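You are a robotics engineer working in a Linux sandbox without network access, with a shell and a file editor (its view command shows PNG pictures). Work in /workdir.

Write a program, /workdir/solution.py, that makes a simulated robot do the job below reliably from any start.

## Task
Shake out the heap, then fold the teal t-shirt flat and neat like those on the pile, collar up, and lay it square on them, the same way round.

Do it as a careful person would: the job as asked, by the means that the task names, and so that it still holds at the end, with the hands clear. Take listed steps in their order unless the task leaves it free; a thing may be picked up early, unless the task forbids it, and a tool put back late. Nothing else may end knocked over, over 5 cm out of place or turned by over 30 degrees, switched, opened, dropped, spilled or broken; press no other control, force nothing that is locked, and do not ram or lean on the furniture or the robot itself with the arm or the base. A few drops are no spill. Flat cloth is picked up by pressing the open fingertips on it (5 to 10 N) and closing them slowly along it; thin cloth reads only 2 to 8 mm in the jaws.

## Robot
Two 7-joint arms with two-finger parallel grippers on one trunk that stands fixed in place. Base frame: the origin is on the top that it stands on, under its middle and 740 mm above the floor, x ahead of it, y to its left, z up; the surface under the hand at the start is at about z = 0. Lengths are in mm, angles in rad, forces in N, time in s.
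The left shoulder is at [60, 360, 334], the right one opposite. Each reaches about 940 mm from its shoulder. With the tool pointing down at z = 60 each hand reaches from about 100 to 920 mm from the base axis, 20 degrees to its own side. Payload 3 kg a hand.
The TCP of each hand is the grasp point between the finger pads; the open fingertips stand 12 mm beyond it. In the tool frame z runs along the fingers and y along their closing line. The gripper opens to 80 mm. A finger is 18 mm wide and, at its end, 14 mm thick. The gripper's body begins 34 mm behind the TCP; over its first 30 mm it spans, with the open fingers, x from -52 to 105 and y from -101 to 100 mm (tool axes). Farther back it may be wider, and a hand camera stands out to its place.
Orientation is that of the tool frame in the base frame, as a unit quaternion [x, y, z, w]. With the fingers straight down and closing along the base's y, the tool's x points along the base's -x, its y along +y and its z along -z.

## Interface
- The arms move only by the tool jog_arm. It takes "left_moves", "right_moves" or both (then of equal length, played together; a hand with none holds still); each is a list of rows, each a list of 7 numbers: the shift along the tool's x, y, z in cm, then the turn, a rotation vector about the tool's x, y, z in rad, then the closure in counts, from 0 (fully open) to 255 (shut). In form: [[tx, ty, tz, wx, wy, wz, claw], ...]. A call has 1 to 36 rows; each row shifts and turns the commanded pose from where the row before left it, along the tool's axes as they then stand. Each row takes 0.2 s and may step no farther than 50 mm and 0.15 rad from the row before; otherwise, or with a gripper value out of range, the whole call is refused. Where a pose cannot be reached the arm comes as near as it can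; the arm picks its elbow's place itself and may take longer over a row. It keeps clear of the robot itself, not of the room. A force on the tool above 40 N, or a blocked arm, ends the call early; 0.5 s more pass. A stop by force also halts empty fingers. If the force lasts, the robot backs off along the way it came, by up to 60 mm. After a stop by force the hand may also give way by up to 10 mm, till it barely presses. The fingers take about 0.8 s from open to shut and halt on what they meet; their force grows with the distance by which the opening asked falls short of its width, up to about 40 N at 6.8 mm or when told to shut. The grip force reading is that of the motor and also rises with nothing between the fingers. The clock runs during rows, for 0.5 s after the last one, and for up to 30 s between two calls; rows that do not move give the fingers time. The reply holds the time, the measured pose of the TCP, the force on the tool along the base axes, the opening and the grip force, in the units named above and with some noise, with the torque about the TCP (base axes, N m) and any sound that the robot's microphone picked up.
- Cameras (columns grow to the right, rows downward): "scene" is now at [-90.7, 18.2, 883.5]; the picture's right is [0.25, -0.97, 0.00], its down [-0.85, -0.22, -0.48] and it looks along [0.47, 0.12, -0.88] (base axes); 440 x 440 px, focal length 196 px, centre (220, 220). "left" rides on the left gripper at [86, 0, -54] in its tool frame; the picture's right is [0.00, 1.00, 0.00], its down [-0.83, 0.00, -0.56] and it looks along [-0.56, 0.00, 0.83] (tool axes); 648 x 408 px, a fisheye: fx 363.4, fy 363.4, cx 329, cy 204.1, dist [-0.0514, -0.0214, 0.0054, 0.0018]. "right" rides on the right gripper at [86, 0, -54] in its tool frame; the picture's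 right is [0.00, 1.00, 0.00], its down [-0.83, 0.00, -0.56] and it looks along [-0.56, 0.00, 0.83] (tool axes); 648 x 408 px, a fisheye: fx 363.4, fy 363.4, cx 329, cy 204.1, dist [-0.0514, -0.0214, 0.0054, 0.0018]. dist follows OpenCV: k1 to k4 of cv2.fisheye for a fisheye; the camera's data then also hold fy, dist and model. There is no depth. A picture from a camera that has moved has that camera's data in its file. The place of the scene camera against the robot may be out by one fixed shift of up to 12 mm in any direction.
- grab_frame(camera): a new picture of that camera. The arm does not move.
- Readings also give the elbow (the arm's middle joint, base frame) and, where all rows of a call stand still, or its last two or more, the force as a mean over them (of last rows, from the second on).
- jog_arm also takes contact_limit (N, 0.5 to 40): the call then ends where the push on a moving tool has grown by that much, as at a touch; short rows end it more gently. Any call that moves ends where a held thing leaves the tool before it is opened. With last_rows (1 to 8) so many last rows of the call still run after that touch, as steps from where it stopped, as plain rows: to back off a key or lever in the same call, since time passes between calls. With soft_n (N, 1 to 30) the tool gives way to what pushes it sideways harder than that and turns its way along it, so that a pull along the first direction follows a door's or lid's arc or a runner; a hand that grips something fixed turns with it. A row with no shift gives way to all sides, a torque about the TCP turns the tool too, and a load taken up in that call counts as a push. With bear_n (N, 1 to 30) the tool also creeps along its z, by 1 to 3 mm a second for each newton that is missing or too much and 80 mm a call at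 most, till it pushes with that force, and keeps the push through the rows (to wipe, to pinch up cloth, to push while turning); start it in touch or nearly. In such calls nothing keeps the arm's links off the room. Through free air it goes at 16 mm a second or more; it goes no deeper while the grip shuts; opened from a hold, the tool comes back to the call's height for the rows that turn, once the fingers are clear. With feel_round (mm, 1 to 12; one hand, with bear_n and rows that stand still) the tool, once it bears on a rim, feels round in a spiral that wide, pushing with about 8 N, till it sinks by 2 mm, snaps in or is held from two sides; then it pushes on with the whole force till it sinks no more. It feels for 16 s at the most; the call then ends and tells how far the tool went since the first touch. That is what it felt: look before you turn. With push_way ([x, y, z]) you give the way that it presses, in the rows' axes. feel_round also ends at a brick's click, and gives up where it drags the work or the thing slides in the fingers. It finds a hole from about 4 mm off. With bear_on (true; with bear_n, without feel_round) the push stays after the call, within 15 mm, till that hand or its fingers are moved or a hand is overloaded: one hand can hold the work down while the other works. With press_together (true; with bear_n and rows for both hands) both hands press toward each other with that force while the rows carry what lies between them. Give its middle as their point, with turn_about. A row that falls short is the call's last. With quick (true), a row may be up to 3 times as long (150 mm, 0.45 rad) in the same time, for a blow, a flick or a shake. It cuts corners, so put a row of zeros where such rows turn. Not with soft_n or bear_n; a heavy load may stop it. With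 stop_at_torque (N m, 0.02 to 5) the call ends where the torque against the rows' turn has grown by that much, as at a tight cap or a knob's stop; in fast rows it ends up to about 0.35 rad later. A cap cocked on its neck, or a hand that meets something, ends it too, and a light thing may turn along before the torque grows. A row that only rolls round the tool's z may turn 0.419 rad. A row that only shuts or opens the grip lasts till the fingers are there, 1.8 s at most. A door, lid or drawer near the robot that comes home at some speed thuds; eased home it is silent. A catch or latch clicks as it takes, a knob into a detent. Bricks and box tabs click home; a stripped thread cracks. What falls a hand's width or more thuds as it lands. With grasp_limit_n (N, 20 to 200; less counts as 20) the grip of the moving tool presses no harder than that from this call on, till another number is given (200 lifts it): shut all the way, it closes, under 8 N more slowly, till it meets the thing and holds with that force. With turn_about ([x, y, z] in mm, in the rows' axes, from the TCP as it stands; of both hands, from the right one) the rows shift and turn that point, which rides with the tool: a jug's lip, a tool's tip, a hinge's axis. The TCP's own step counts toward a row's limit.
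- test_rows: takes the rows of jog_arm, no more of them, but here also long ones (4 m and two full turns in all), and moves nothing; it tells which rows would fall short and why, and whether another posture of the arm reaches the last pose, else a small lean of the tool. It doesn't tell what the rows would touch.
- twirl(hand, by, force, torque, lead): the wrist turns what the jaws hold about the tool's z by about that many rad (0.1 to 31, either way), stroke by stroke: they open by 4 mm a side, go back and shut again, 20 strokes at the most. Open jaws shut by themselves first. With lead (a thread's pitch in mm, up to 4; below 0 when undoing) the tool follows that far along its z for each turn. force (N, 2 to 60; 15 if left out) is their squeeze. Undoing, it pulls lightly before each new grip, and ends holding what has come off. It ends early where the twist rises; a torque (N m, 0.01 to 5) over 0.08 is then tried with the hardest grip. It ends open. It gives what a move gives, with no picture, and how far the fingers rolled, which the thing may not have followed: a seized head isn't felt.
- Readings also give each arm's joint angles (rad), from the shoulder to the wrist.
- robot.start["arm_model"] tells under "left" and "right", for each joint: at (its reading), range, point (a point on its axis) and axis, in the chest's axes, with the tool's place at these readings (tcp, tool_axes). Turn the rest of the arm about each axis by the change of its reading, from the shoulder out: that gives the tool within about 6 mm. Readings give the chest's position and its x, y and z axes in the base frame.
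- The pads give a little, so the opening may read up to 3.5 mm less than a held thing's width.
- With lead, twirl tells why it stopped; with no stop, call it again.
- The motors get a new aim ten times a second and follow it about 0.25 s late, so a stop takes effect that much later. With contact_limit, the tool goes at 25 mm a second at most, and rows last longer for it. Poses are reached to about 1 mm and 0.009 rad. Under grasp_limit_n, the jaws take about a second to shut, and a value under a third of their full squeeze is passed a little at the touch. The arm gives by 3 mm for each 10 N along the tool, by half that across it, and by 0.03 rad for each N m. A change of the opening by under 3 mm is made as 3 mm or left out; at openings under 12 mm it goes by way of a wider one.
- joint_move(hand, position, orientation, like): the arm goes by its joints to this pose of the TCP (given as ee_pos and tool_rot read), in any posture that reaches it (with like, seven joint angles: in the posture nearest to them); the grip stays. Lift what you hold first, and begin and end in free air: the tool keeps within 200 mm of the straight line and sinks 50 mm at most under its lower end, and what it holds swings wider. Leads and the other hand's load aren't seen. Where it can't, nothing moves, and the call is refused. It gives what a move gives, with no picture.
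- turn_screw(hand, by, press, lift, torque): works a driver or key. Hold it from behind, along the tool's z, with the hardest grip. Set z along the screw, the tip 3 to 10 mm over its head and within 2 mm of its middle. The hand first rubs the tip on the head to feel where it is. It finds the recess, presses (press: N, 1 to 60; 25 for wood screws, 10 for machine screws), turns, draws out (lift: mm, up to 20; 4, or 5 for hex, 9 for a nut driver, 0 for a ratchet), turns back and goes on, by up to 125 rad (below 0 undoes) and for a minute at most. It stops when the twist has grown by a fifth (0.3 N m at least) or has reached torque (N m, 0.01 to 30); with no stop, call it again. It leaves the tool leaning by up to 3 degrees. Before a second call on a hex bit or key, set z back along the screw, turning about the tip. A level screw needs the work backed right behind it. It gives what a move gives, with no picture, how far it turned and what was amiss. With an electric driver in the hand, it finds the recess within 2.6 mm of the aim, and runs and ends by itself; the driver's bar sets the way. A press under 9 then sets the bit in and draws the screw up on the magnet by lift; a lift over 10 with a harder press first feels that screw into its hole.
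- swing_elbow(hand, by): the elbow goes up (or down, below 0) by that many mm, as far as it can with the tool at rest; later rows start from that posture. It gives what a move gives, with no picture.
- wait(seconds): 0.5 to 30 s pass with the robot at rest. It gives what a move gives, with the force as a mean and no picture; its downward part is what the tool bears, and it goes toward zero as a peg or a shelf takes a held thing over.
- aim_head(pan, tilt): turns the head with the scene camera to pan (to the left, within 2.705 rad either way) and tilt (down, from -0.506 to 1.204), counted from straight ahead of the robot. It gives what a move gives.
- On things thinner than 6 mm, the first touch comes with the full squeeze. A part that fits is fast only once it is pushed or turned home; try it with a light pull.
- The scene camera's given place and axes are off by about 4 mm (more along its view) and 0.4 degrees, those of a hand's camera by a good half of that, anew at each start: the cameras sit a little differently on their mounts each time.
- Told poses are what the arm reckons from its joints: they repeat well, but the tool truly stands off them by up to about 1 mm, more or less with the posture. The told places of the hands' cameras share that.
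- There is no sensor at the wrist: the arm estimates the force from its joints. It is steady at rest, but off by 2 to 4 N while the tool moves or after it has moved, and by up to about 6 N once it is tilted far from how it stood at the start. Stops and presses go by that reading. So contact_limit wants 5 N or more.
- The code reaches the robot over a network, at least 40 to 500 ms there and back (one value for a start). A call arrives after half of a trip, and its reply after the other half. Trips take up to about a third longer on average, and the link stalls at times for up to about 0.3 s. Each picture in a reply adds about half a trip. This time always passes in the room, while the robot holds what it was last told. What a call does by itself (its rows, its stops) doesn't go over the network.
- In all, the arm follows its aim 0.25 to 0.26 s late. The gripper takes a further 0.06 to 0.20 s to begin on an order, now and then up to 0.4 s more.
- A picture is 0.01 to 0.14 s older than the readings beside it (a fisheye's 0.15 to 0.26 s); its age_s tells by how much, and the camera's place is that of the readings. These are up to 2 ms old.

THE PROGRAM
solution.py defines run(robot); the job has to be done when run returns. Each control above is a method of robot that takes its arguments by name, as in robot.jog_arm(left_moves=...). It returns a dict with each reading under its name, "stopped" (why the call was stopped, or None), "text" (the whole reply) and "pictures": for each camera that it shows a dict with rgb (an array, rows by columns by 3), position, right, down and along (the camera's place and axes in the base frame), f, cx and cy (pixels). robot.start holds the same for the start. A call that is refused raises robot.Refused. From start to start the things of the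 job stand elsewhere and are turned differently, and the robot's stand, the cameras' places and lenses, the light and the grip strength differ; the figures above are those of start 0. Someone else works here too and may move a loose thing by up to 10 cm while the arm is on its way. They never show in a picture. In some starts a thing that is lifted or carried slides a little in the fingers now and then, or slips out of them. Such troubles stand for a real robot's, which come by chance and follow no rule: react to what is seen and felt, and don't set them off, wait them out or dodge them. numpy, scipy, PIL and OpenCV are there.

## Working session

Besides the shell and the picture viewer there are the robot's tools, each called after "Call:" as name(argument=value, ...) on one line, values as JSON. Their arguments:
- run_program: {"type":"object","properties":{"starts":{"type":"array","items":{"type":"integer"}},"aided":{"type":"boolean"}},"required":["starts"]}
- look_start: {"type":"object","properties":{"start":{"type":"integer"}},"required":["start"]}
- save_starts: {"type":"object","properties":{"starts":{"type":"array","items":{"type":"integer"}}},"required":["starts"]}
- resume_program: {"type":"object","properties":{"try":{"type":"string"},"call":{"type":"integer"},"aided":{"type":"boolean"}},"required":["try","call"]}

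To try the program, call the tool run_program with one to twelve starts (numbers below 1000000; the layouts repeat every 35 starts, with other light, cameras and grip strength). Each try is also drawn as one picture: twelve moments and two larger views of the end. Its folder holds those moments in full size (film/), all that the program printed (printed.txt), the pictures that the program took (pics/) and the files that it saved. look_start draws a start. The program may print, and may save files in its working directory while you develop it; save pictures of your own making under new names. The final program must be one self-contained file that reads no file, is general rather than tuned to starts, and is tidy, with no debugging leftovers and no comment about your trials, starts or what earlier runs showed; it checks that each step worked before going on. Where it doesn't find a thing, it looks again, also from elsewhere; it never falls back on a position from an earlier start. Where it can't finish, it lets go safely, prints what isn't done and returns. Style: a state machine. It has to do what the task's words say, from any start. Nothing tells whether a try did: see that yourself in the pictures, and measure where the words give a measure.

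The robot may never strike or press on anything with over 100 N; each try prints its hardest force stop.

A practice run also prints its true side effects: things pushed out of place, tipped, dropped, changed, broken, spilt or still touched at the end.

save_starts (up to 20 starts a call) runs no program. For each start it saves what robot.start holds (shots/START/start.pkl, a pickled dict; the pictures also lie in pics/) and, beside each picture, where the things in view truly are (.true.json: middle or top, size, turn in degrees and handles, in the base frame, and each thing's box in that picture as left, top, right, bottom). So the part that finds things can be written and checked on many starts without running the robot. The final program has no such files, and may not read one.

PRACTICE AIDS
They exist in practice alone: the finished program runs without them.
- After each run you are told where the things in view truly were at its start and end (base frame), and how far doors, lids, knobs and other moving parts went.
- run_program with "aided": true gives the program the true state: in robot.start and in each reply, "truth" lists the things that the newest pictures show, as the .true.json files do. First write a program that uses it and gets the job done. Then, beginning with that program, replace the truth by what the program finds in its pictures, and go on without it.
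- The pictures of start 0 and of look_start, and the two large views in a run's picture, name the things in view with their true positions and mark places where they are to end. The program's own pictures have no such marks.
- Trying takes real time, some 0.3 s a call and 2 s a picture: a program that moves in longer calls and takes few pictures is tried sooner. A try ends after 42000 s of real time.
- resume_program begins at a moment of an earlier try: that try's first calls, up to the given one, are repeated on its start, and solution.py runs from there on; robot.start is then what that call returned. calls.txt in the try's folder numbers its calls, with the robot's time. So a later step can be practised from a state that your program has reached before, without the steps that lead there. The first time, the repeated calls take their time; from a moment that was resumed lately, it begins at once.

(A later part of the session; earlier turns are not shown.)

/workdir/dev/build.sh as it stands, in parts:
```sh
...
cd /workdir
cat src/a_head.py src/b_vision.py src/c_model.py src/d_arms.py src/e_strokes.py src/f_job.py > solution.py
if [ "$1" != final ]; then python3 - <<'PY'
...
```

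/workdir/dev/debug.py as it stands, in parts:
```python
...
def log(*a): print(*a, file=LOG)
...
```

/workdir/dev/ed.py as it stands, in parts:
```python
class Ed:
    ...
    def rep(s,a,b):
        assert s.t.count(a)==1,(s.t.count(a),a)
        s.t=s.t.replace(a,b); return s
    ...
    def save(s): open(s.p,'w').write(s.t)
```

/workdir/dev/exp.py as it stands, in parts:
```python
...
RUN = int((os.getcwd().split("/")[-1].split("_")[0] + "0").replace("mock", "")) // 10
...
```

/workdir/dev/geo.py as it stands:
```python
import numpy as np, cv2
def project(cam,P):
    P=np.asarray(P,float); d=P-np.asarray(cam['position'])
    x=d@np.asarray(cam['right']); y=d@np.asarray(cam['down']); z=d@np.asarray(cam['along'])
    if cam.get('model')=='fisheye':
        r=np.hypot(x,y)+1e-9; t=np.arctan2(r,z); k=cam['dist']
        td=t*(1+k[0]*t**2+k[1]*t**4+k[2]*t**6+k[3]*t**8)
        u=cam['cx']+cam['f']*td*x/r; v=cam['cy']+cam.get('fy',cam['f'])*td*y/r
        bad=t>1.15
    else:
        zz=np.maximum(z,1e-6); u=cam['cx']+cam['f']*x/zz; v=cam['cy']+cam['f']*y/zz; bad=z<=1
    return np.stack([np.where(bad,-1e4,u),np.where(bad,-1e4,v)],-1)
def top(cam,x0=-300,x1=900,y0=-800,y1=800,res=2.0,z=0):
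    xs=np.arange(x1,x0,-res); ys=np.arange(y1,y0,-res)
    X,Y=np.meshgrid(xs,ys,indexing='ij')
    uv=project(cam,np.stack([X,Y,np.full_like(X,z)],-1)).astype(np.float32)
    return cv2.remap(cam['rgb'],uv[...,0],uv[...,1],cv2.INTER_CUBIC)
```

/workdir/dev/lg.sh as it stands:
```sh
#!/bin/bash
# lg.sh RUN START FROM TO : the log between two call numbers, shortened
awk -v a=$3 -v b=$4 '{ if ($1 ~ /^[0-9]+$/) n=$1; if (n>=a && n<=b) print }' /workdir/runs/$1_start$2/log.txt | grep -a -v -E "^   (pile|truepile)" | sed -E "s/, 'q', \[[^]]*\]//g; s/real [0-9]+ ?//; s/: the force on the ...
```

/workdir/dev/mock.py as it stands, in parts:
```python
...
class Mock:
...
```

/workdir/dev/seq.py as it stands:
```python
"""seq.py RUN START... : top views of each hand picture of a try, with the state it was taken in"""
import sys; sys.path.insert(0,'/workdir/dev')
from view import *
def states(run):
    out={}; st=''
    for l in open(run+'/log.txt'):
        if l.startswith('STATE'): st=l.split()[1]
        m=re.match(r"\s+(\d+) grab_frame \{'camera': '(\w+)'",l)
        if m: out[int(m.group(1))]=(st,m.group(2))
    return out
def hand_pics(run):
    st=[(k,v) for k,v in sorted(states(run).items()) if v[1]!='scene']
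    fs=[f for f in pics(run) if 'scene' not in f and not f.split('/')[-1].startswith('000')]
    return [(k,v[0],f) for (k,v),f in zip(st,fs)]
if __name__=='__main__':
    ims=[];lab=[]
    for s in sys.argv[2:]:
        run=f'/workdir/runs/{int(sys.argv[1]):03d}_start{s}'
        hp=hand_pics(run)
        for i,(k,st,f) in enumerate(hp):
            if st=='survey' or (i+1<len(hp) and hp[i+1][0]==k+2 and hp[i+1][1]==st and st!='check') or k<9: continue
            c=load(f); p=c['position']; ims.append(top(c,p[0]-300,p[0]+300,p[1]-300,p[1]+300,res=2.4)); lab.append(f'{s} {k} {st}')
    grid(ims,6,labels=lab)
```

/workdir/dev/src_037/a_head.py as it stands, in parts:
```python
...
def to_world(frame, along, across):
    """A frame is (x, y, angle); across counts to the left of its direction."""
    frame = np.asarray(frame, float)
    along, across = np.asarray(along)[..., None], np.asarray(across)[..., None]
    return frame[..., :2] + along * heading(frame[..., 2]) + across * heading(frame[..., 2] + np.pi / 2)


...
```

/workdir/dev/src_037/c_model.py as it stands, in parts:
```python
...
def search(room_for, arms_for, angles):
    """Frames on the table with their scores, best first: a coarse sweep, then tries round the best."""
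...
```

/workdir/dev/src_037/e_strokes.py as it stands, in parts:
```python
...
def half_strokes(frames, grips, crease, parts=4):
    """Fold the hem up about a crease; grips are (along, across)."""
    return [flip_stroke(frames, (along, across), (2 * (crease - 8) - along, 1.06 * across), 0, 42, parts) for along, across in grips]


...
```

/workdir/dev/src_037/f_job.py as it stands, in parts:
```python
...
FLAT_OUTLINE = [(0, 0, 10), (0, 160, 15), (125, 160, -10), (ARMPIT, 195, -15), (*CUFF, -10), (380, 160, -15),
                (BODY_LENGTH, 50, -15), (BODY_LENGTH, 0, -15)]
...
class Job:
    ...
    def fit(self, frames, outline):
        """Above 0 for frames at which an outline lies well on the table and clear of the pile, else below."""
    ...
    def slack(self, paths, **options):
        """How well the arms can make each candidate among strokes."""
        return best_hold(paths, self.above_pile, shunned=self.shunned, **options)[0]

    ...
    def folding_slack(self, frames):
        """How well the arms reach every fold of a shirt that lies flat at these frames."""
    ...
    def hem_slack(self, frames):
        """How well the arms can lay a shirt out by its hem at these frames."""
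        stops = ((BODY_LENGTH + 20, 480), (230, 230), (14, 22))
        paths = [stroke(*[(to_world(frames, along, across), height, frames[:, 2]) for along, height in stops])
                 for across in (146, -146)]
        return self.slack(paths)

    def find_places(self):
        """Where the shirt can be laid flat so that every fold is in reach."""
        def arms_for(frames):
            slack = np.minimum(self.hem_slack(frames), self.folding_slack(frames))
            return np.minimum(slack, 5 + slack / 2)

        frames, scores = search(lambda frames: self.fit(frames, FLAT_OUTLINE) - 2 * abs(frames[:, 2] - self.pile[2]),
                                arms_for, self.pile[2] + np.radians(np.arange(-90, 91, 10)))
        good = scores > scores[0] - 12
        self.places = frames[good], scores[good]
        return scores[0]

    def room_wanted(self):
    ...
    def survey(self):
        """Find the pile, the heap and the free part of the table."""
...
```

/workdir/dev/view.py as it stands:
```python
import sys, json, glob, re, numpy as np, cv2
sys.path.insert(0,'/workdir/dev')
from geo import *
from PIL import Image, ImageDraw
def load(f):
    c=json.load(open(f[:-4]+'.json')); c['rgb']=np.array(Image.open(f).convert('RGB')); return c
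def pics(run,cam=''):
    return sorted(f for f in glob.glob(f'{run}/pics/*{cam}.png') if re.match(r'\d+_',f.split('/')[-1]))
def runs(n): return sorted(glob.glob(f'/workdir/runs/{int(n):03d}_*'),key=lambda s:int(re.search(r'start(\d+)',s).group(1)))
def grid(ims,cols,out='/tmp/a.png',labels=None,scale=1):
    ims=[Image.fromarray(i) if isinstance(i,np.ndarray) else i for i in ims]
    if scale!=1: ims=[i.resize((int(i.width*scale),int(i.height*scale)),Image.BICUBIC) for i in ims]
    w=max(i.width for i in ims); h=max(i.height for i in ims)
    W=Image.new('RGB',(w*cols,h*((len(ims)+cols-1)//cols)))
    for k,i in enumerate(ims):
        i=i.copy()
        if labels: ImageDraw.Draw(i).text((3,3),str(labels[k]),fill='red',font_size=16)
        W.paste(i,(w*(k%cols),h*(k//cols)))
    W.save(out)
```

View /tmp/a.png

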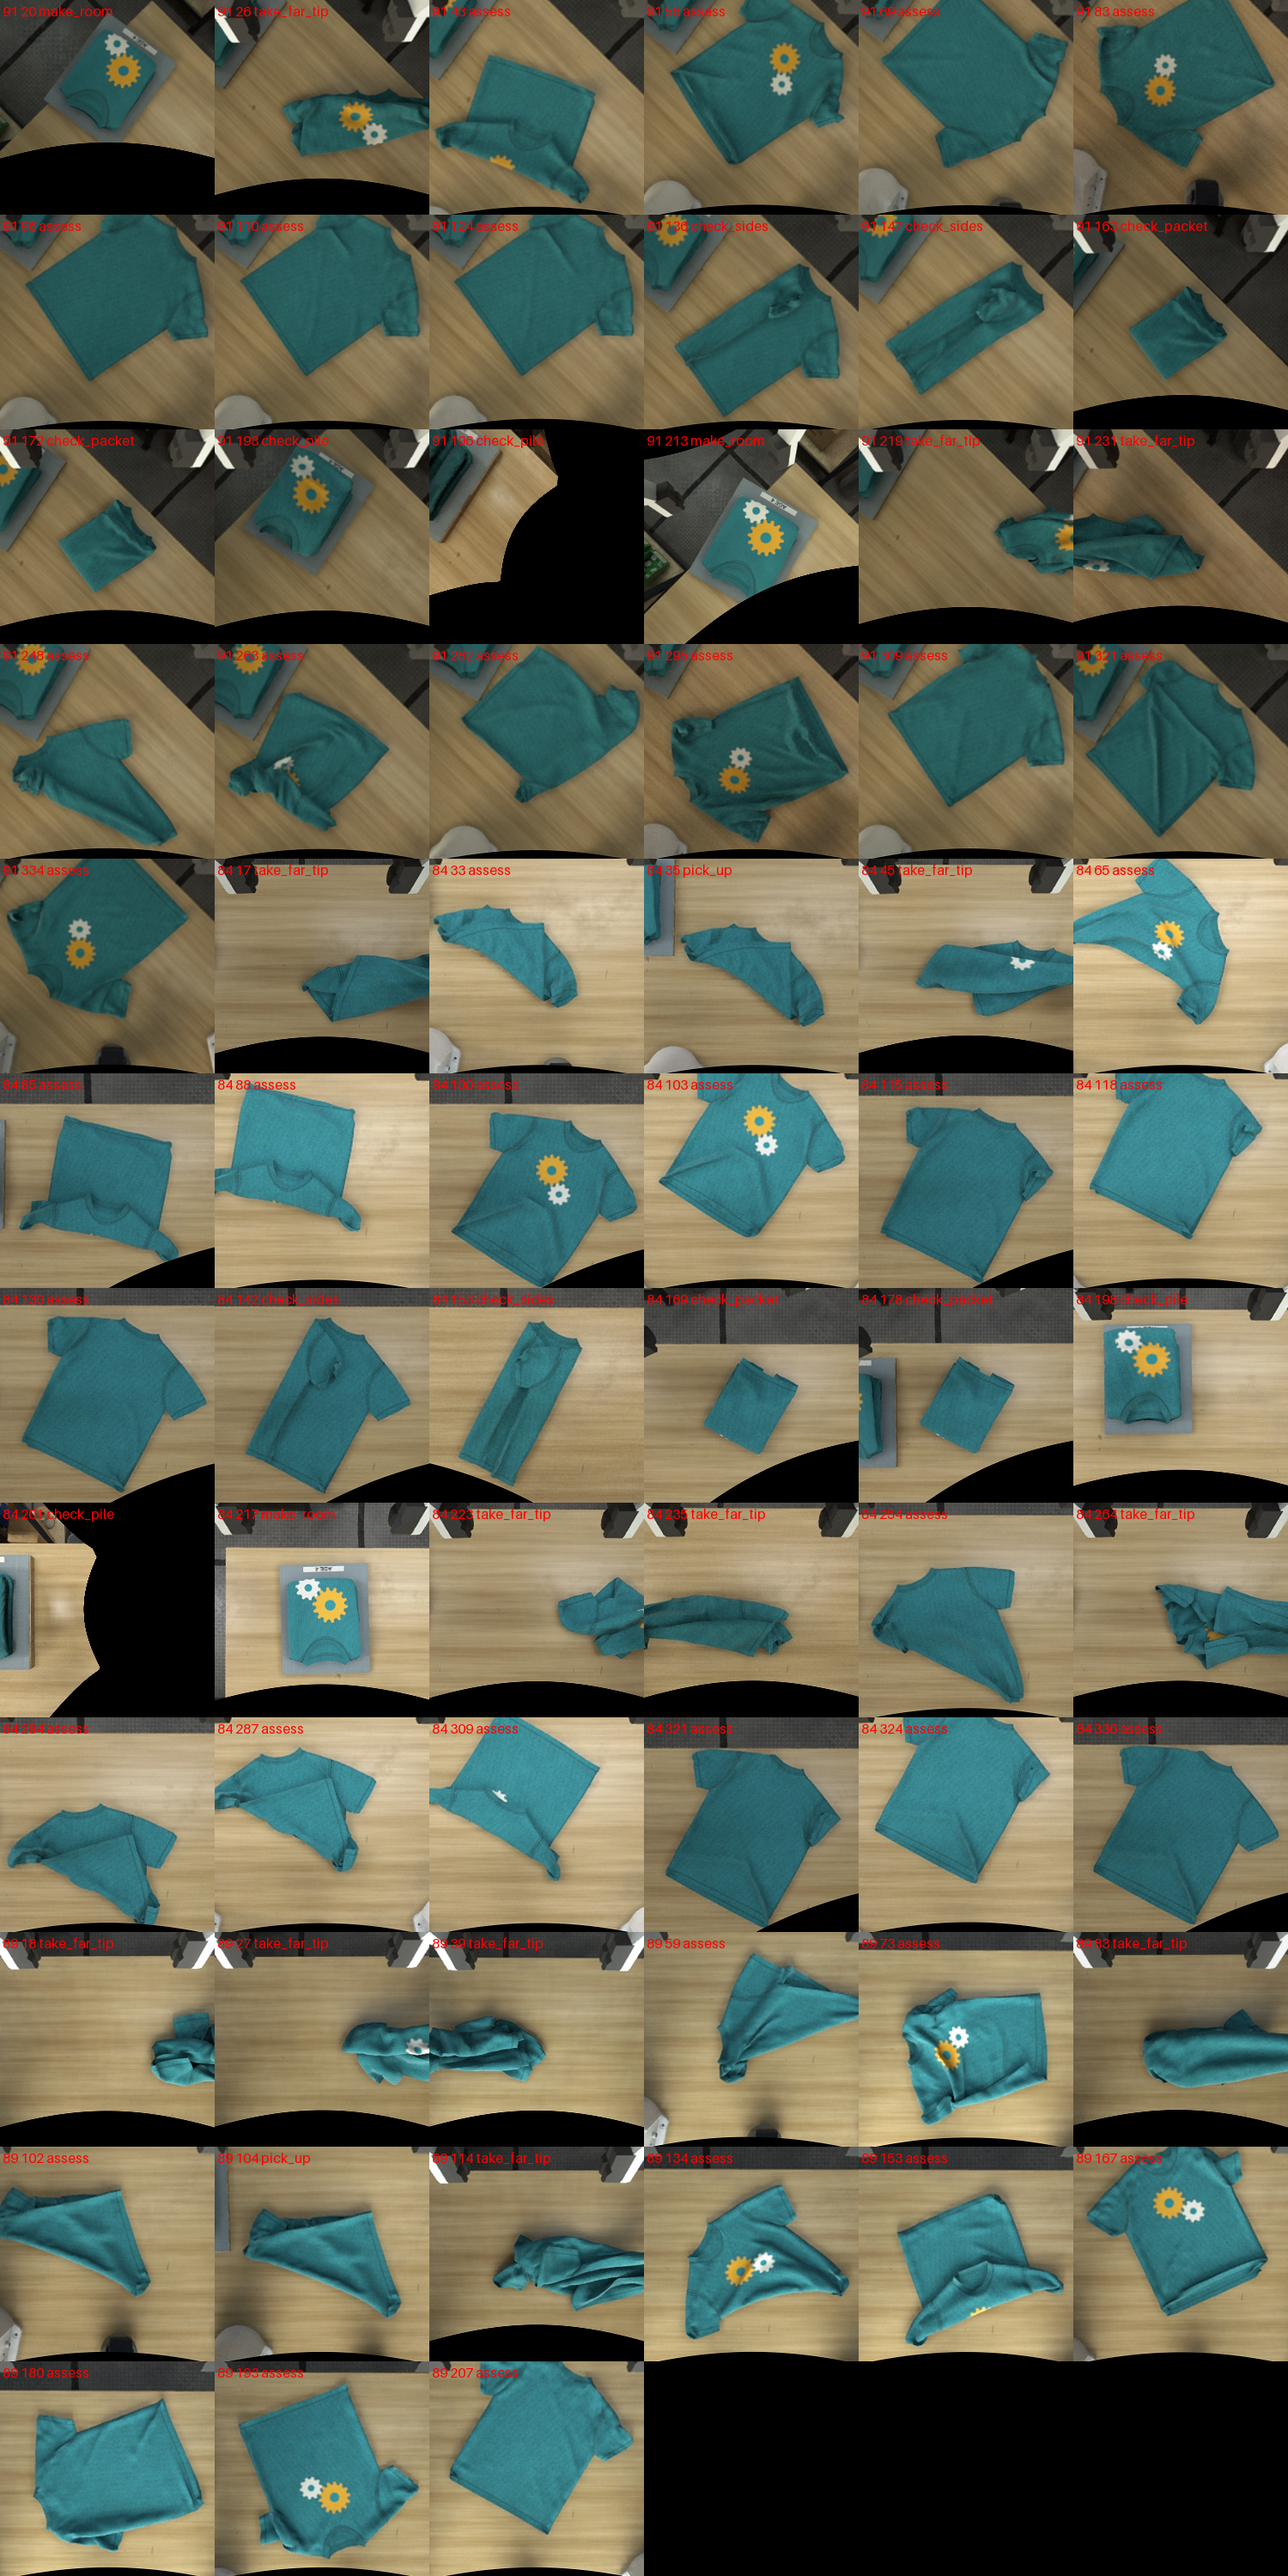

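```bash
cd /workdir && cat dev/final.py; python3 dev/final.py 037; for s in 91 84 85 86 118 137 106; do echo $s; grep -a -E "onpile|fault" runs/037_start$s/log.txt | head -3 | tr -s ' '; grep -a -A3 "STATE check_pile" runs/037_start$s/log.txt | head -0; awk '/STATE check_pile/{f=1} f&&/top_z/{print; exit}' runs/037_start$s/log.txt | cut -c1-260; done
```

```text
"""final.py RUN: true corners of the shirt in the (measured) pile frame at check_pile"""
import sys; sys.path.insert(0,'/workdir/dev')
from view import runs
import re,ast,numpy as np
np.set_printoptions(precision=0,suppress=True,linewidth=200)
for run in runs(sys.argv[1]):
    L=open(run+'/log.txt').read().split('\n'); st=''; last=None
    for i,l in enumerate(L):
        if l.startswith('STATE'): st=l.split()[1]
        if st=='check_pile' and "'corners'" in l:
            d=ast.literal_eval(l[l.index("{'corners'"):]); p=next(x for x in L[i:] if x.startswith('   pile ['))
            P=np.array(p[9:p.index(']')].split(),float)
            R=np.array([[np.cos(P[2]),np.sin(P[2])],[-np.sin(P[2]),np.cos(P[2])]])
            f=lambda q:((np.array(q)[:,:2]-P[:2])@R.T).round().astype(int).tolist()
            print(run.split('start')[1],'corners',f(d['corners']),'top',d['top_z'],'hem,cuffs',f(d['own_corners']),L[i+1].strip())
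84 corners [[112, -79], [107, 82], [-92, 82], [-92, -84]] top 84.0 hem,cuffs [[-91, -33], [-78, 40], [-11, -22], [-19, 54]] truepile [528.0, 303.0] 92.0
84 corners [[112, -79], [107, 82], [-92, 82], [-92, -84]] top 84.0 hem,cuffs [[-91, -33], [-78, 40], [-11, -22], [-19, 54]] truepile [528.0, 303.0] 92.0
84 corners [[112, -79], [107, 82], [-92, 82], [-92, -84]] top 84.0 hem,cuffs [[-91, -33], [-78, 40], [-11, -22], [-19, 54]] truepile [528.0, 303.0] 92.0
85 corners [[102, -83], [104, 96], [-77, 103], [-84, -83]] top 91.0 hem,cuffs [[-86, -50], [-81, 68], [-21, -16], [-18, 20]] truepile [492.0, 167.0] 103.0
85 corners [[102, -83], [104, 96], [-77, 103], [-84, -83]] top 91.0 hem,cuffs [[-86, -50], [-81, 68], [-21, -16], [-18, 20]] truepile [492.0, 167.0] 103.0
85 corners [[102, -83], [104, 96], [-77, 103], [-84, -83]] top 91.0 hem,cuffs [[-86, -50], [-81, 68], [-21, -16], [-18, 20]] truepile [492.0, 167.0] 103.0
86 corners [[107, -82], [104, 87], [-93, 99], [-92, -88]] top 90.0 hem,cuffs [[-74, -32], [-53, 58], [-26, -19], [-12, 41]] truepile [505.0, 350.0] 90.0
86 corners [[107, -82], [104, 87], [-93, 99], [-92, -88]] top 90.0 hem,cuffs [[-74, -32], [-53, 58], [-26, -19], [-12, 41]] truepile [505.0, 350.0] 90.0
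86 corners [[107, -82], [104, 87], [-93, 99], [-92, -88]] top 90.0 hem,cuffs [[-74, -32], [-53, 58], [-26, -19], [-12, 41]] truepile [505.0, 350.0] 90.0
91 corners [[102, -75], [104, 80], [-100, 87], [-107, -72]] top 92.0 hem,cuffs [[-70, -37], [-69, 35], [-27, 22], [-35, 38]] truepile [650.0, 316.0] 58.0
91 corners [[102, -75], [104, 80], [-100, 87], [-107, -72]] top 92.0 hem,cuffs [[-70, -37], [-69, 35], [-27, 22], [-35, 38]] truepile [650.0, 316.0] 58.0
91 corners [[102, -75], [104, 80], [-100, 87], [-107, -72]] top 92.0 hem,cuffs [[-70, -37], [-69, 35], [-27, 22], [-35, 38]] truepile [650.0, 316.0] 58.0
106 corners [[108, -78], [103, 91], [-93, 87], [-93, -77]] top 90.0 hem,cuffs [[-68, -21], [-66, 48], [-6, 2], [-7, 50]] truepile [630.0, 159.0] 46.0
106 corners [[108, -78], [103, 91], [-93, 87], [-93, -77]] top 90.0 hem,cuffs [[-68, -21], [-66, 48], [-6, 2], [-7, 50]] truepile [630.0, 159.0] 46.0
106 corners [[108, -78], [103, 91], [-93, 87], [-93, -77]] top 90.0 hem,cuffs [[-68, -21], [-66, 48], [-6, 2], [-7, 50]] truepile [630.0, 159.0] 46.0
118 corners [[113, -77], [109, 87], [-76, 99], [-71, -105]] top 89.0 hem,cuffs [[-78, -53], [-75, 71], [3, 7], [7, 29]] truepile [489.0, 213.0] 101.0
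118 corners [[113, -77], [109, 87], [-76, 99], [-71, -105]] top 89.0 hem,cuffs [[-78, -53], [-75, 71], [3, 7], [7, 29]] truepile [489.0, 213.0] 101.0
118 corners [[113, -77], [109, 87], [-76, 99], [-71, -105]] top 89.0 hem,cuffs [[-78, -53], [-75, 71], [3, 7], [7, 29]] truepile [489.0, 213.0] 101.0
137 corners [[108, -80], [104, 88], [-88, 84], [-68, -107]] top 89.0 hem,cuffs [[-75, -79], [-63, 38], [-15, -46], [-45, 12]] truepile [428.0, 83.0] 99.0
137 corners [[108, -80], [104, 88], [-88, 84], [-68, -107]] top 89.0 hem,cuffs [[-75, -79], [-63, 38], [-15, -46], [-45, 12]] truepile [428.0, 83.0] 99.0
137 corners [[108, -80], [104, 88], [-88, 84], [-68, -107]] top 89.0 hem,cuffs [[-75, -79], [-63, 38], [-15, -46], [-45, 12]] truepile [428.0, 83.0] 99.0
91
 onpile [-115. -86.] [119. 98.] print [-9. 11.] neck [-110. 10.]
 onpile [-117. -93.] [116. 93.] print [-14. 18.] neck [-113. 16.]
 fault None
   191 grab_frame {'camera': 'left'} {'corners': [[698.0, 196.0, 68.0], [779.0, 328.0, 71.0], [608.0, 439.0, 57.0], [520.0, 306.0, 57.0]], 'top_z': 92.0, 'own_corners': [[569.0, 317.0, 64.0], [607.0, 378.0, 59.0], [637.0, 346.0, 79.0], [638.0, 363.0, 68.0]], '
84
 onpile [-111. -97.] [124. 92.] print [ 7. -13.] neck [-93. -16.]
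 onpile [-111. -95.] [123. 90.] print [ 7. -5.] neck [-93. -8.]
 fault None
   196 grab_frame {'camera': 'left'} {'corners': [[646.0, 227.0, 70.0], [634.0, 388.0, 75.0], [436.0, 380.0, 69.0], [442.0, 214.0, 64.0]], 'top_z': 84.0, 'own_corners': [[441.0, 265.0, 52.0], [451.0, 338.0, 56.0], [521.0, 279.0, 62.0], [510.0, 355.0, 61.0]], '
85
 onpile [-111. -105.] [114. 107.] print [4. 2.] neck [-89. -8.]
 onpile [-109. -96.] [115. 106.] print [ 6. 10.] neck [-88. -1.]
 fault None
   120 grab_frame {'camera': 'left'} {'corners': [[608.0, 104.0, 65.0], [570.0, 279.0, 74.0], [392.0, 246.0, 71.0], [426.0, 63.0, 52.0]], 'top_z': 91.0, 'own_corners': [[417.0, 95.0, 52.0], [396.0, 211.0, 57.0], [473.0, 143.0, 65.0], [468.0, 178.0, 64.0]], 'ne
86
 onpile [-116. -97.] [116. 106.] print [-5. -2.] neck [-103. 1.]
 onpile [-114. -96.] [119. 102.] print [-3. 6.] neck [-100. 6.]
 fault None
   122 grab_frame {'camera': 'left'} {'corners': [[609.0, 265.0, 66.0], [606.0, 434.0, 76.0], [409.0, 446.0, 62.0], [410.0, 259.0, 57.0]], 'top_z': 90.0, 'own_corners': [[428.0, 315.0, 53.0], [449.0, 405.0, 59.0], [476.0, 328.0, 69.0], [490.0, 388.0, 78.0]], '
118
 onpile [-110. -100.] [120. 107.] print [ 7. -5.] neck [-89. -1.]
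 onpile [-110. -102.] [120. 107.] print [7. 6.] neck [-89. 7.]
 fault None
   138 grab_frame {'camera': 'left'} {'corners': [[614.0, 160.0, 73.0], [580.0, 320.0, 67.0], [396.0, 297.0, 72.0], [439.0, 98.0, 60.0]], 'top_z': 89.0, 'own_corners': [[422.0, 147.0, 71.0], [402.0, 270.0, 59.0], [490.0, 222.0, 67.0], [490.0, 244.0, 60.0]], 'n
137
 onpile [-111. -105.] [121. 92.] print [ 0. -0.] neck [-97. -4.]
 onpile [-111. -107.] [121. 91.] print [1. 8.] neck [-94. 1.]
 fault None
   294 grab_frame {'camera': 'left'} {'corners': [[550.0, 21.0, 69.0], [519.0, 186.0, 76.0], [330.0, 152.0, 76.0], [380.0, -34.0, 65.0]], 'top_z': 89.0, 'own_corners': [[369.0, -7.0, 55.0], [362.0, 110.0, 65.0], [423.0, 35.0, 69.0], [384.0, 87.0, 56.0]], 'neck
106
 onpile [-112. -92.] [120. 98.] print [ 5. -14.] neck [-96. -14.]
 onpile [-113. -92.] [118. 97.] print [ 3. -4.] neck [-97. -2.]
 fault None
   169 grab_frame {'camera': 'left'} {'corners': [[652.0, 25.0, 72.0], [765.0, 151.0, 71.0], [620.0, 283.0, 56.0], [507.0, 164.0, 60.0]], 'top_z': 90.0, 'own_corners': [[564.0, 188.0, 52.0], [613.0, 236.0, 64.0], [625.0, 162.0, 67.0], [657.0, 197.0, 67.0]], 'n
```

View /tmp/a.png

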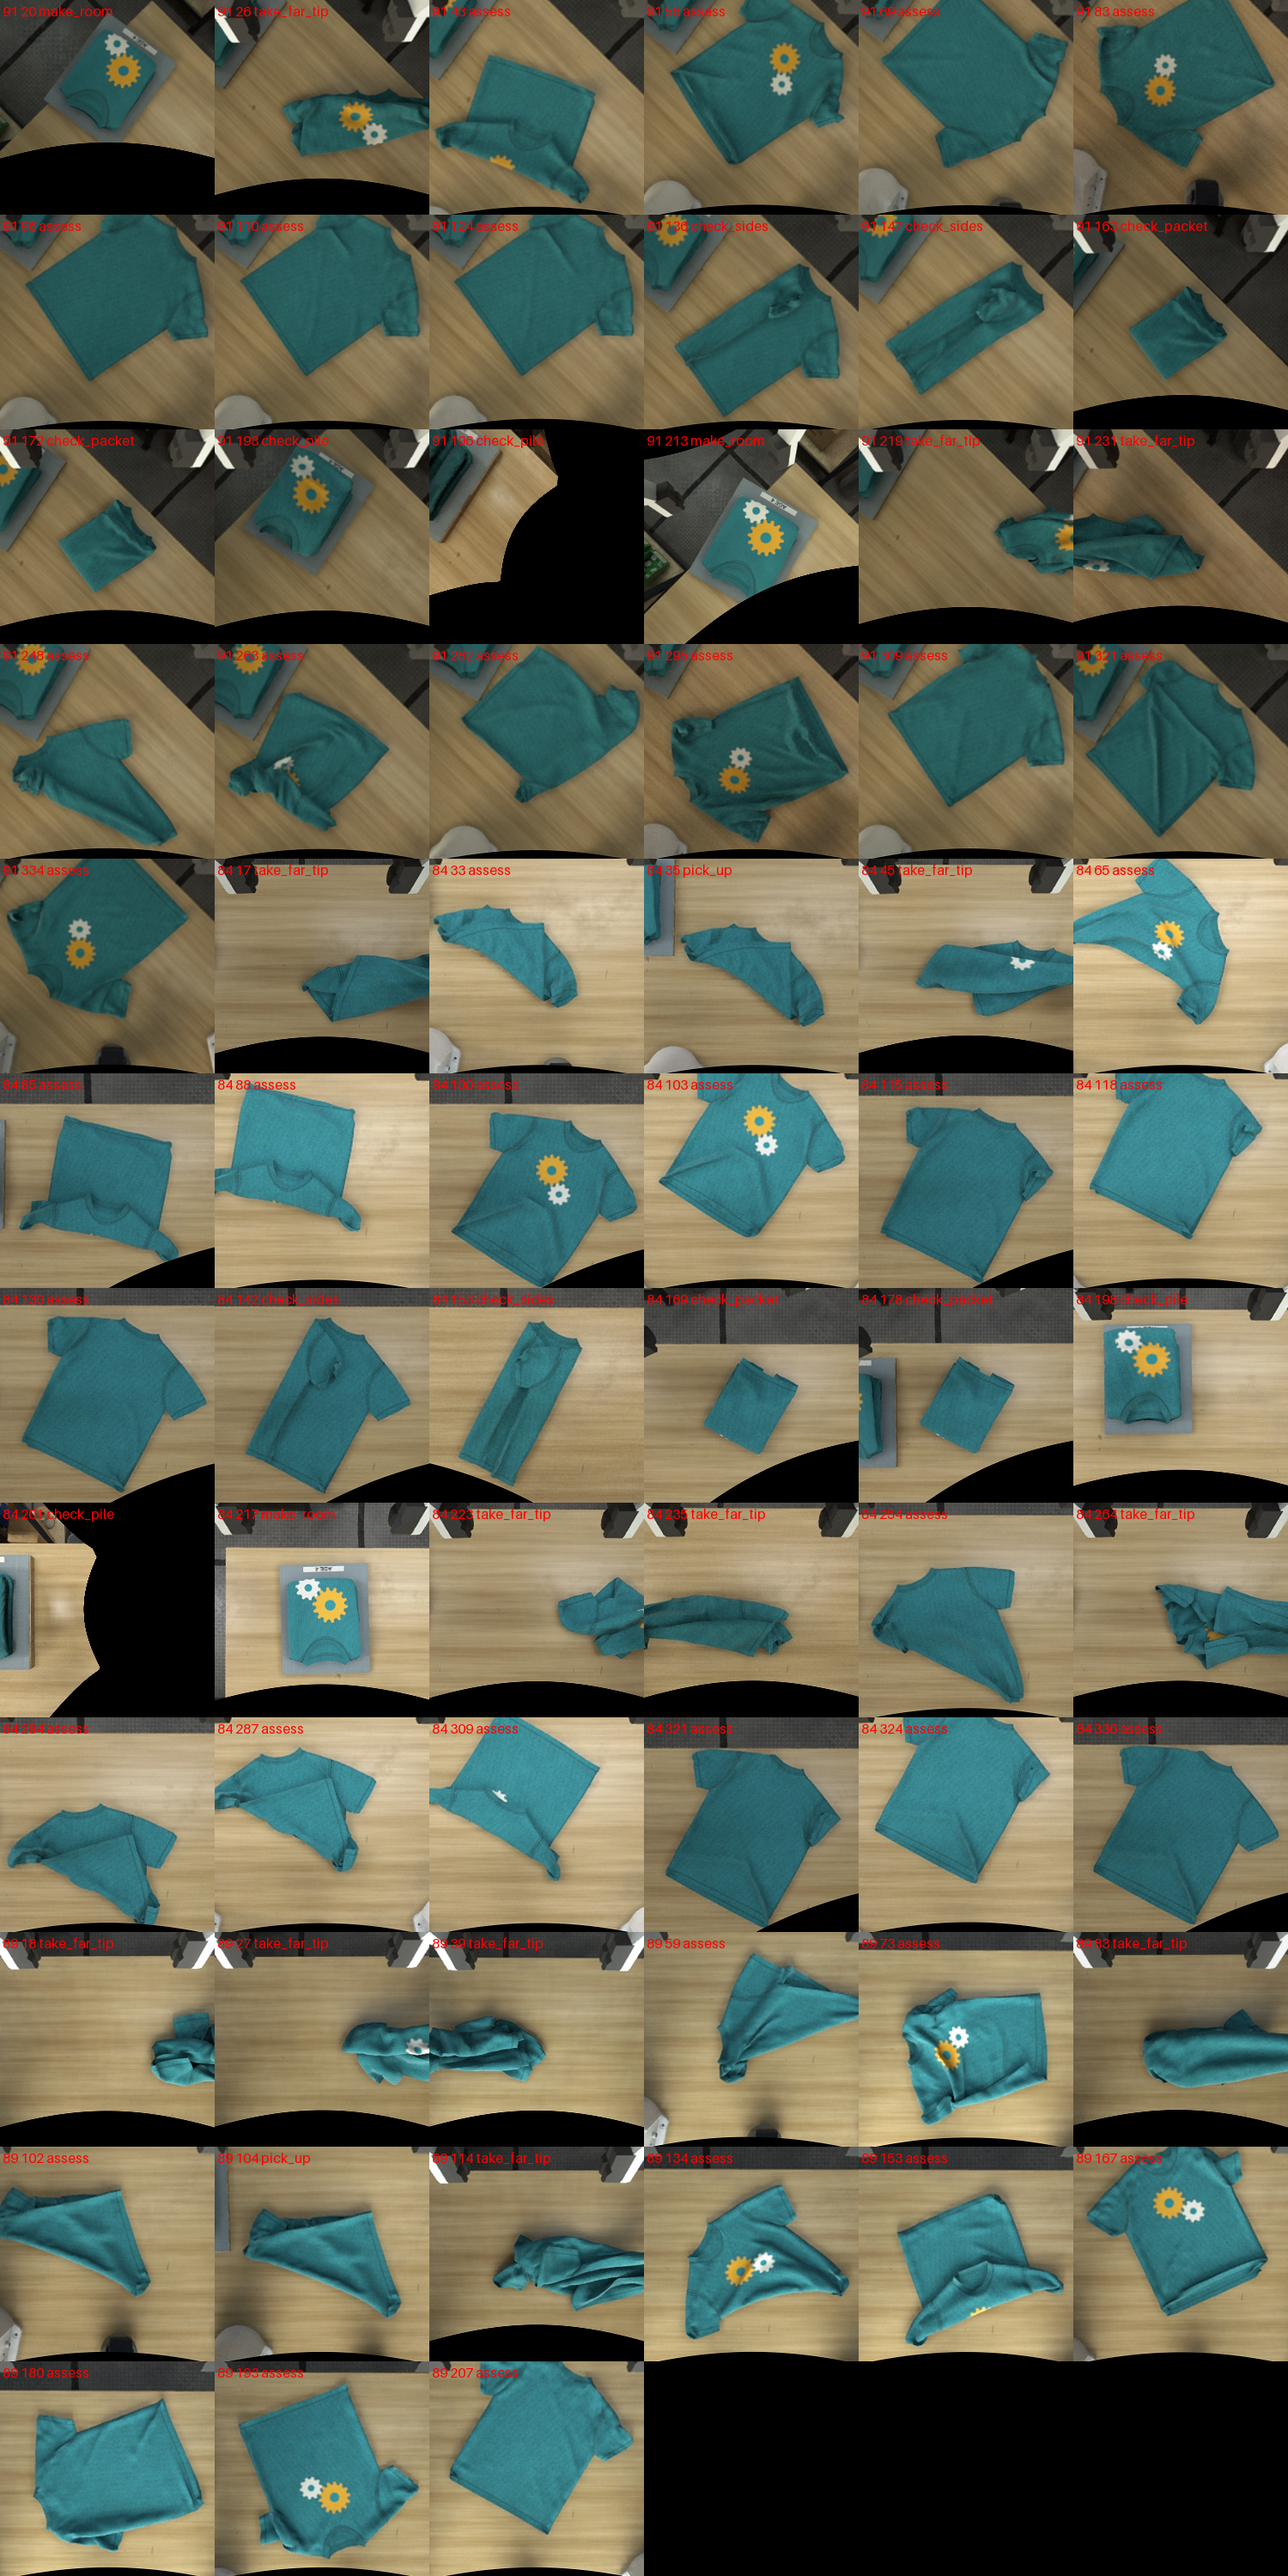

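```bash
cd /workdir && cat dev/view.py | head -40; cat > dev/results.py <<'EOF'
"""results.py RUN: the laid shirt from above (first check_pile picture of the last carry) and from the side"""
import sys; sys.path.insert(0,'/workdir/dev')
from seq import *
from PIL import Image
ims=[];lab=[]
for run in runs(sys.argv[1]):
    hp=[h for h in hand_pics(run) if h[1]=='check_pile']
    if not hp: continue
    sides=sorted(glob.glob(run+'/side_*.png'))
    k,st,f=hp[-3 if sides else -2]
    c=load(f); L=open(run+'/log.txt').read().split('STATE check_pile')[-1]
    P=np.array(re.search(r'pile \[([^\]]*)\] frame',L).group(1).split(),float)
    try: im=top(c,P[0]-160,P[0]+160,P[1]-160,P[1]+160,res=1.0,z=65)
    except TypeError: im=top(c,P[0]-160,P[0]+160,P[1]-160,P[1]+160,res=1.0)
    ims.append(im); lab.append(run.split('start')[1])
    if sides and len(sys.argv)>2:
        s=np.array(Image.open(sides[-1]))[:320,164:484]; ims.append(s); lab.append('')
grid(ims,4,labels=lab)
EOF
python3 dev/results.py 037 side
```

```text
import sys, json, glob, re, numpy as np, cv2
sys.path.insert(0,'/workdir/dev')
from geo import *
from PIL import Image, ImageDraw
def load(f):
    c=json.load(open(f[:-4]+'.json')); c['rgb']=np.array(Image.open(f).convert('RGB')); return c
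def pics(run,cam=''):
    return sorted(f for f in glob.glob(f'{run}/pics/*{cam}.png') if re.match(r'\d+_',f.split('/')[-1]))
def runs(n): return sorted(glob.glob(f'/workdir/runs/{int(n):03d}_*'),key=lambda s:int(re.search(r'start(\d+)',s).group(1)))
def grid(ims,cols,out='/tmp/a.png',labels=None,scale=1):
    ims=[Image.fromarray(i) if isinstance(i,np.ndarray) else i for i in ims]
    if scale!=1: ims=[i.resize((int(i.width*scale),int(i.height*scale)),Image.BICUBIC) for i in ims]
    w=max(i.width for i in ims); h=max(i.height for i in ims)
    W=Image.new('RGB',(w*cols,h*((len(ims)+cols-1)//cols)))
    for k,i in enumerate(ims):
        i=i.copy()
        if labels: ImageDraw.Draw(i).text((3,3),str(labels[k]),fill='red',font_size=16)
        W.paste(i,(w*(k%cols),h*(k//cols)))
    W.save(out)
```

View /tmp/a.png

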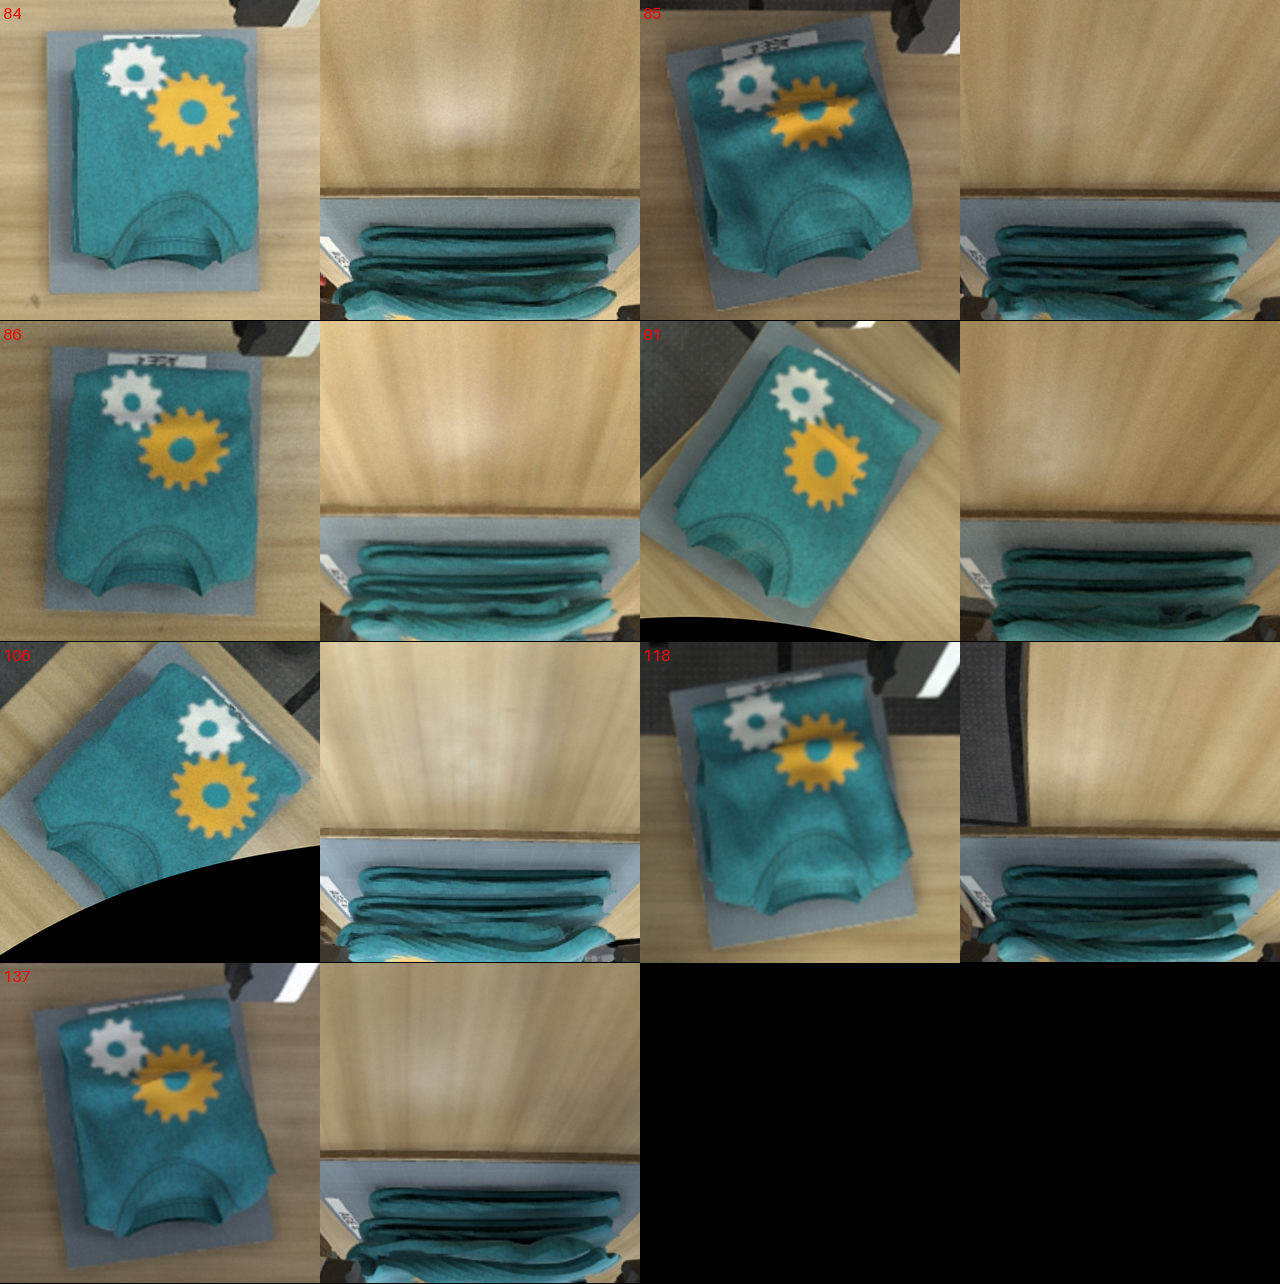

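```bash
cd /workdir && dev/lg.sh 037 118 144 152 220; cat > /tmp/t.py <<'EOF'
import sys,os; sys.path.insert(0,'/workdir/dev')
from mock import Mock
from armdata import *
np.set_printoptions(precision=2,suppress=True,linewidth=200)
m=Mock(30); job=Job(m); job.survey()
print(job.places[0][:6],job.places[1][:6],len(job.places[1]))
for a in (-0.3,-0.4,-0.5,-0.6):
    print(a)
    for y in (120,100,80,60,40,20):
        F=np.array([(x,y,a) for x in (190,210,230,250,270)],float)
        print(y,job.slack(half_strokes(F,[(10,66),(10,-66)],204)).round(),job.folding_slack(F).round(),job.fit(F,FLAT_OUTLINE).round())
EOF
python3 /tmp/t.py
```

```text
 144 jog 4 t 417.2 ('r', [530, -12, 270], 79.8, [2, -2, -3]) 
STATE return_pile call 144 t 417.2 
 145 jog 4 t 419.5 ('l', [339, 540, 380], 79.8, [1, 2, 0]) ('r', [586, 71, 170], 79.8, [1, -2, -1]) 
 146 jog 5 t 421.2 ('r', [586, 71, 30], 79.8, [2, 0, -2]) 
 147 jog 3 t 422.4 ('r', [585, 70, 16], 79.8, [2, -1, -1]) 
 148 jog 23 t 427.7 ('r', [451, 284, 16], 79.8, [1, -4, -1]) 
 149 jog 7 t 429.8 ('r', [474, 250, 170], 79.8, [2, 2, 0]) 
 150 jog 21 t 435.5 ('l', [449, 407, 362], 79.8, [0, 1, 1]) ('r', [341, -539, 380], 79.8, [2, 2, -4]) 
 151 grab_frame {'camera': 'left'} 
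 onpile [-33. -97.] [207. 121.] print [87. 22.] neck [-68. -13.]
STATE return_pile call 151 t 435.5 
 152 jog 6 t 438.5 ('l', [339, 540, 381], 79.8, [1, 0, -1]) ('r', [338, -541, 380], 79.8, [2, 2, -4]) 
[[221.97  72.24  -0.43]
 [225.74  81.16  -0.5 ]
 [220.71  78.17  -0.47]
 [221.88  73.36  -0.46]
 [226.63  78.17  -0.47]
 [219.67  72.81  -0.45]] [17.44 17.43 17.17 16.46 16.44 16.42] 319
-0.3
120 [-64. -53. -52. -35.  -3.] [-67. -54. -59. -68. -80.] [ 11.   7.  -5. -31. -56.]
100 [-51. -49. -35. -10.  19.] [-52. -49. -35. -27. -39.] [ 11.   7.  -3. -26. -52.]
80 [-34. -32. -10.  17.  29.] [-33. -30.  -6.  10.   1.] [ 12.  10.  -2. -25. -51.]
60 [-24.  -3.  20.  26.  27.] [-22.   1.   8.  14.  14.] [ 12.   9.  -2. -25. -51.]
40 [ 8. 23. 24. 24. 25.] [ 1.  4.  4.  8. 13.] [ 11.   9.  -3. -25. -51.]
20 [20. 21. 22. 23. 23.] [1. 2. 4. 4. 9.] [ 10.   9.  -3. -25. -51.]
-0.4
120 [-55. -51. -49. -31.   8.] [-56. -51. -49. -30. -37.] [  6.  11.   1. -18. -44.]
100 [-53. -50. -27.   4.  30.] [-52. -49. -24.   8.   4.] [  9.  12.   1. -18. -44.]
80 [-35. -27.   4.  28.  32.] [-34. -24.   9.  14.  14.] [ 12.  11.   1. -14. -40.]
60 [-30.   9.  25.  29.  30.] [-28.   2.  10.  14.  14.] [ 11.  11.   4. -13. -39.]
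40 [16. 22. 25. 25. 27.] [ 1.  2.  4. 10. 14.] [ 10.  10.   4. -13. -39.]
20 [20. 22. 23. 24. 25.] [-0.  2.  3.  4. 11.] [ 10.  10.   3. -13. -39.]
-0.5
120 [-54. -47. -39. -25.  21.] [-54. -46. -37. -23.   9.] [  1.   8.   6. -10. -35.]
100 [-55. -39. -29.  15.  27.] [-56. -38. -26.  13.  14.] [  3.   9.   6. -10. -35.]
80 [-36. -27.  15.  26.  28.] [-36. -25.  12.  14.  14.] [  8.  11.   5. -11. -35.]
60 [-2. 12. 22. 29. 28.] [-3.  1.  3. 14. 14.] [ 10.  10.   5.  -7. -32.]
40 [14. 20. 25. 25. 27.] [-4.  0.  3.  3. 14.] [ 10.  10.   6.  -6. -31.]
20 [21. 23. 23. 25. 25.] [-6. -2.  3.  3.  7.] [  9.   9.   5.  -7. -31.]
-0.6
120 [-52. -47. -33.   5.  15.] [-53. -47. -31.   9.  13.] [-12.   2.   8.  -4. -27.]
100 [-51. -38.  -1.  17.  17.] [-52. -37.   3.  13.  13.] [ -6.   2.   8.  -3. -25.]
80 [-31.  -2.  12.  18.  19.] [-31.  -3.   2.  10.  14.] [  1.   6.   8.  -3. -25.]
60 [-3.  7. 17. 20. 19.] [-16.  -4.   1.   3.  12.] [  7.  10.   7.  -3. -23.]
40 [10. 16. 24. 22. 19.] [-14.  -6.  -1.   3.   3.] [  9.   9.   7.  -4. -24.]
20 [20. 25. 25. 23. 19.] [-12.  -5.  -3.   1.   3.] [  8.   8.   7.  -4. -24.]
```

```bash
cd /workdir && cat dev/ed.py; python3 - <<'EOF'
import sys; sys.path.insert(0,'dev')
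from ed import Ed
e=Ed('src/f_job.py')
e.rep('''        """Where the shirt can be laid flat so that every fold is in reach."""
        def arms_for(frames):
            slack = np.minimum(self.hem_slack(frames), self.folding_slack(frames))
            return np.minimum(slack, 5 + slack / 2)

        frames, scores = search(lambda frames: self.fit(frames, FLAT_OUTLINE) - 2 * abs(frames[:, 2] - self.pile[2]),
                                arms_for, self.pile[2] + np.radians(np.arange(-90, 91, 10)))
        good = scores > scores[0] - 12
        self.places = frames[good], scores[good]
        return scores[0]
''','''        """Where the shirt can be laid flat so that every fold is in reach, even if it lands a little off."""
        def room_for(frames):
            return self.fit(frames, FLAT_OUTLINE) - 2 * abs(frames[:, 2] - self.pile[2])

        def arms_for(frames):
            slack = np.minimum(self.hem_slack(frames), self.folding_slack(frames))
            return np.minimum(slack, 5 + slack / 2)

        frames, exact = search(room_for, arms_for, self.pile[2] + np.radians(np.arange(-90, 91, 10)))
        frames, exact = frames[:400:3], exact[:400:3]
        landed = [np.c_[to_world(frames, *off), frames[:, 2]] for off in itertools.product((-22, 2), (-14, 14))]
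        scores = np.mean([exact, *(room_for(frames) + arms_for(off) for off in landed)], 0)
        good = np.argsort(-scores)[:np.sum(scores > scores.max() - 12)]
        self.places = frames[good], scores[good]
        return exact[0]
''')
e.save()
EOF
cat > /tmp/t.py <<'EOF'
import sys,os,time; sys.path.insert(0,'/workdir/dev')
from mock import Mock
from armdata import *
np.set_printoptions(precision=2,suppress=True,linewidth=200)
for i in map(int,sys.argv[1:]):
    m=Mock(i); job=Job(m)
    try: job.survey()
    except Exception as e: print(i,repr(e)); continue
    moved=not np.allclose(job.aside,job.pile); job.pile=job.aside; t=time.process_time(); ex=job.find_places(); t=time.process_time()-t
    F,S=job.places; f=F[:1]
    L=np.vstack([np.c_[to_world(f,*o),f[:,2]] for o in [(0,0),*itertools.product((-22,2),(-14,14))]])
    print(i,'A' if moved else ' ',f[0],'exact %.0f robust %.0f n %d fit %.0f'%(ex,S[0],len(S),job.fit(f,FLAT_OUTLINE)[0]),job.folding_slack(L).round(),'cpu %.0f'%t,flush=True)
EOF
(python3 /tmp/t.py 30 1 2 13 32 0 5 8 > /tmp/o1 &  python3 /tmp/t.py 21 26 27 9 10 18 20 25 > /tmp/o2; wait); cat /tmp/o1 /tmp/o2
```

```text
class Ed:
    def __init__(s,name): s.p='/workdir/'+name; s.t=open(s.p).read()
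    def rep(s,a,b):
        assert s.t.count(a)==1,(s.t.count(a),a)
        s.t=s.t.replace(a,b); return s
    def between(s,a,b,new):
        i=s.t.index(a); j=s.t.index(b,i); s.t=s.t[:i]+new+s.t[j:]; return s
    def save(s): open(s.p,'w').write(s.t)
30   [204.27  29.28  -0.38] exact 17 robust 11 n 92 fit 10 [ 2. -2.  0.  2.  3.] cpu 12
1 A [196.44  24.44  -0.39] exact 2 robust -7 n 84 fit -4 [ 1. -4. -1.  0.  1.] cpu 13
2 A [300.66 204.62  -1.11] exact -16 robust -22 n 43 fit -7 [ -9. -23. -21. -16.  -3.] cpu 14
13 A [194.13  25.75  -0.45] exact 2 robust -8 n 78 fit -6 [ 10. -14.  -5.   8.  13.] cpu 12
32   [243.71 -17.53  -0.75] exact 8 robust -5 n 48 fit 6 [  4. -18.  -0. -10.   1.] cpu 13
0   [243.08  33.49  -0.46] exact 27 robust 23 n 90 fit 9 [20. 24. 22. 20. 18.] cpu 13
5   [251.45  18.34  -0.58] exact 22 robust 19 n 74 fit 8 [16. 17. 16. 14. 15.] cpu 12
8   [208.06  27.18  -0.3 ] exact 12 robust 9 n 103 fit 11 [ 0. -5. -2.  0. -1.] cpu 12
21 A [314.38 254.47  -0.96] exact 18 robust 14 n 92 fit 9 [ 7. -5. 10.  4.  9.] cpu 14
26 A [220.76  54.67  -0.56] exact 17 robust 9 n 68 fit 4 [12. -4. -1. 12. 12.] cpu 14
27 A [231.16 -60.78   0.66] exact 19 robust 13 n 74 fit 9 [11.  4.  0. 11.  8.] cpu 13
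9   [263.5   13.52  -0.44] exact 19 robust 14 n 112 fit 3 [14. 15. 14. 14. 13.] cpu 12
10   [272.9   -7.62  -0.63] exact 11 robust 5 n 117 fit 7 [ 2. -3. -0.  3. -1.] cpu 12
18   [275.95   1.63  -0.64] exact 19 robust 15 n 62 fit 7 [10. 11. 10.  7.  9.] cpu 12
20   [246.36  -5.32  -0.72] exact -4 robust -11 n 32 fit -8 [ 4. -4.  2.  7.  1.] cpu 11
25   [289.61 117.11  -0.51] exact 27 robust 24 n 92 fit 9 [25. 23. 17. 22. 24.] cpu 13
```

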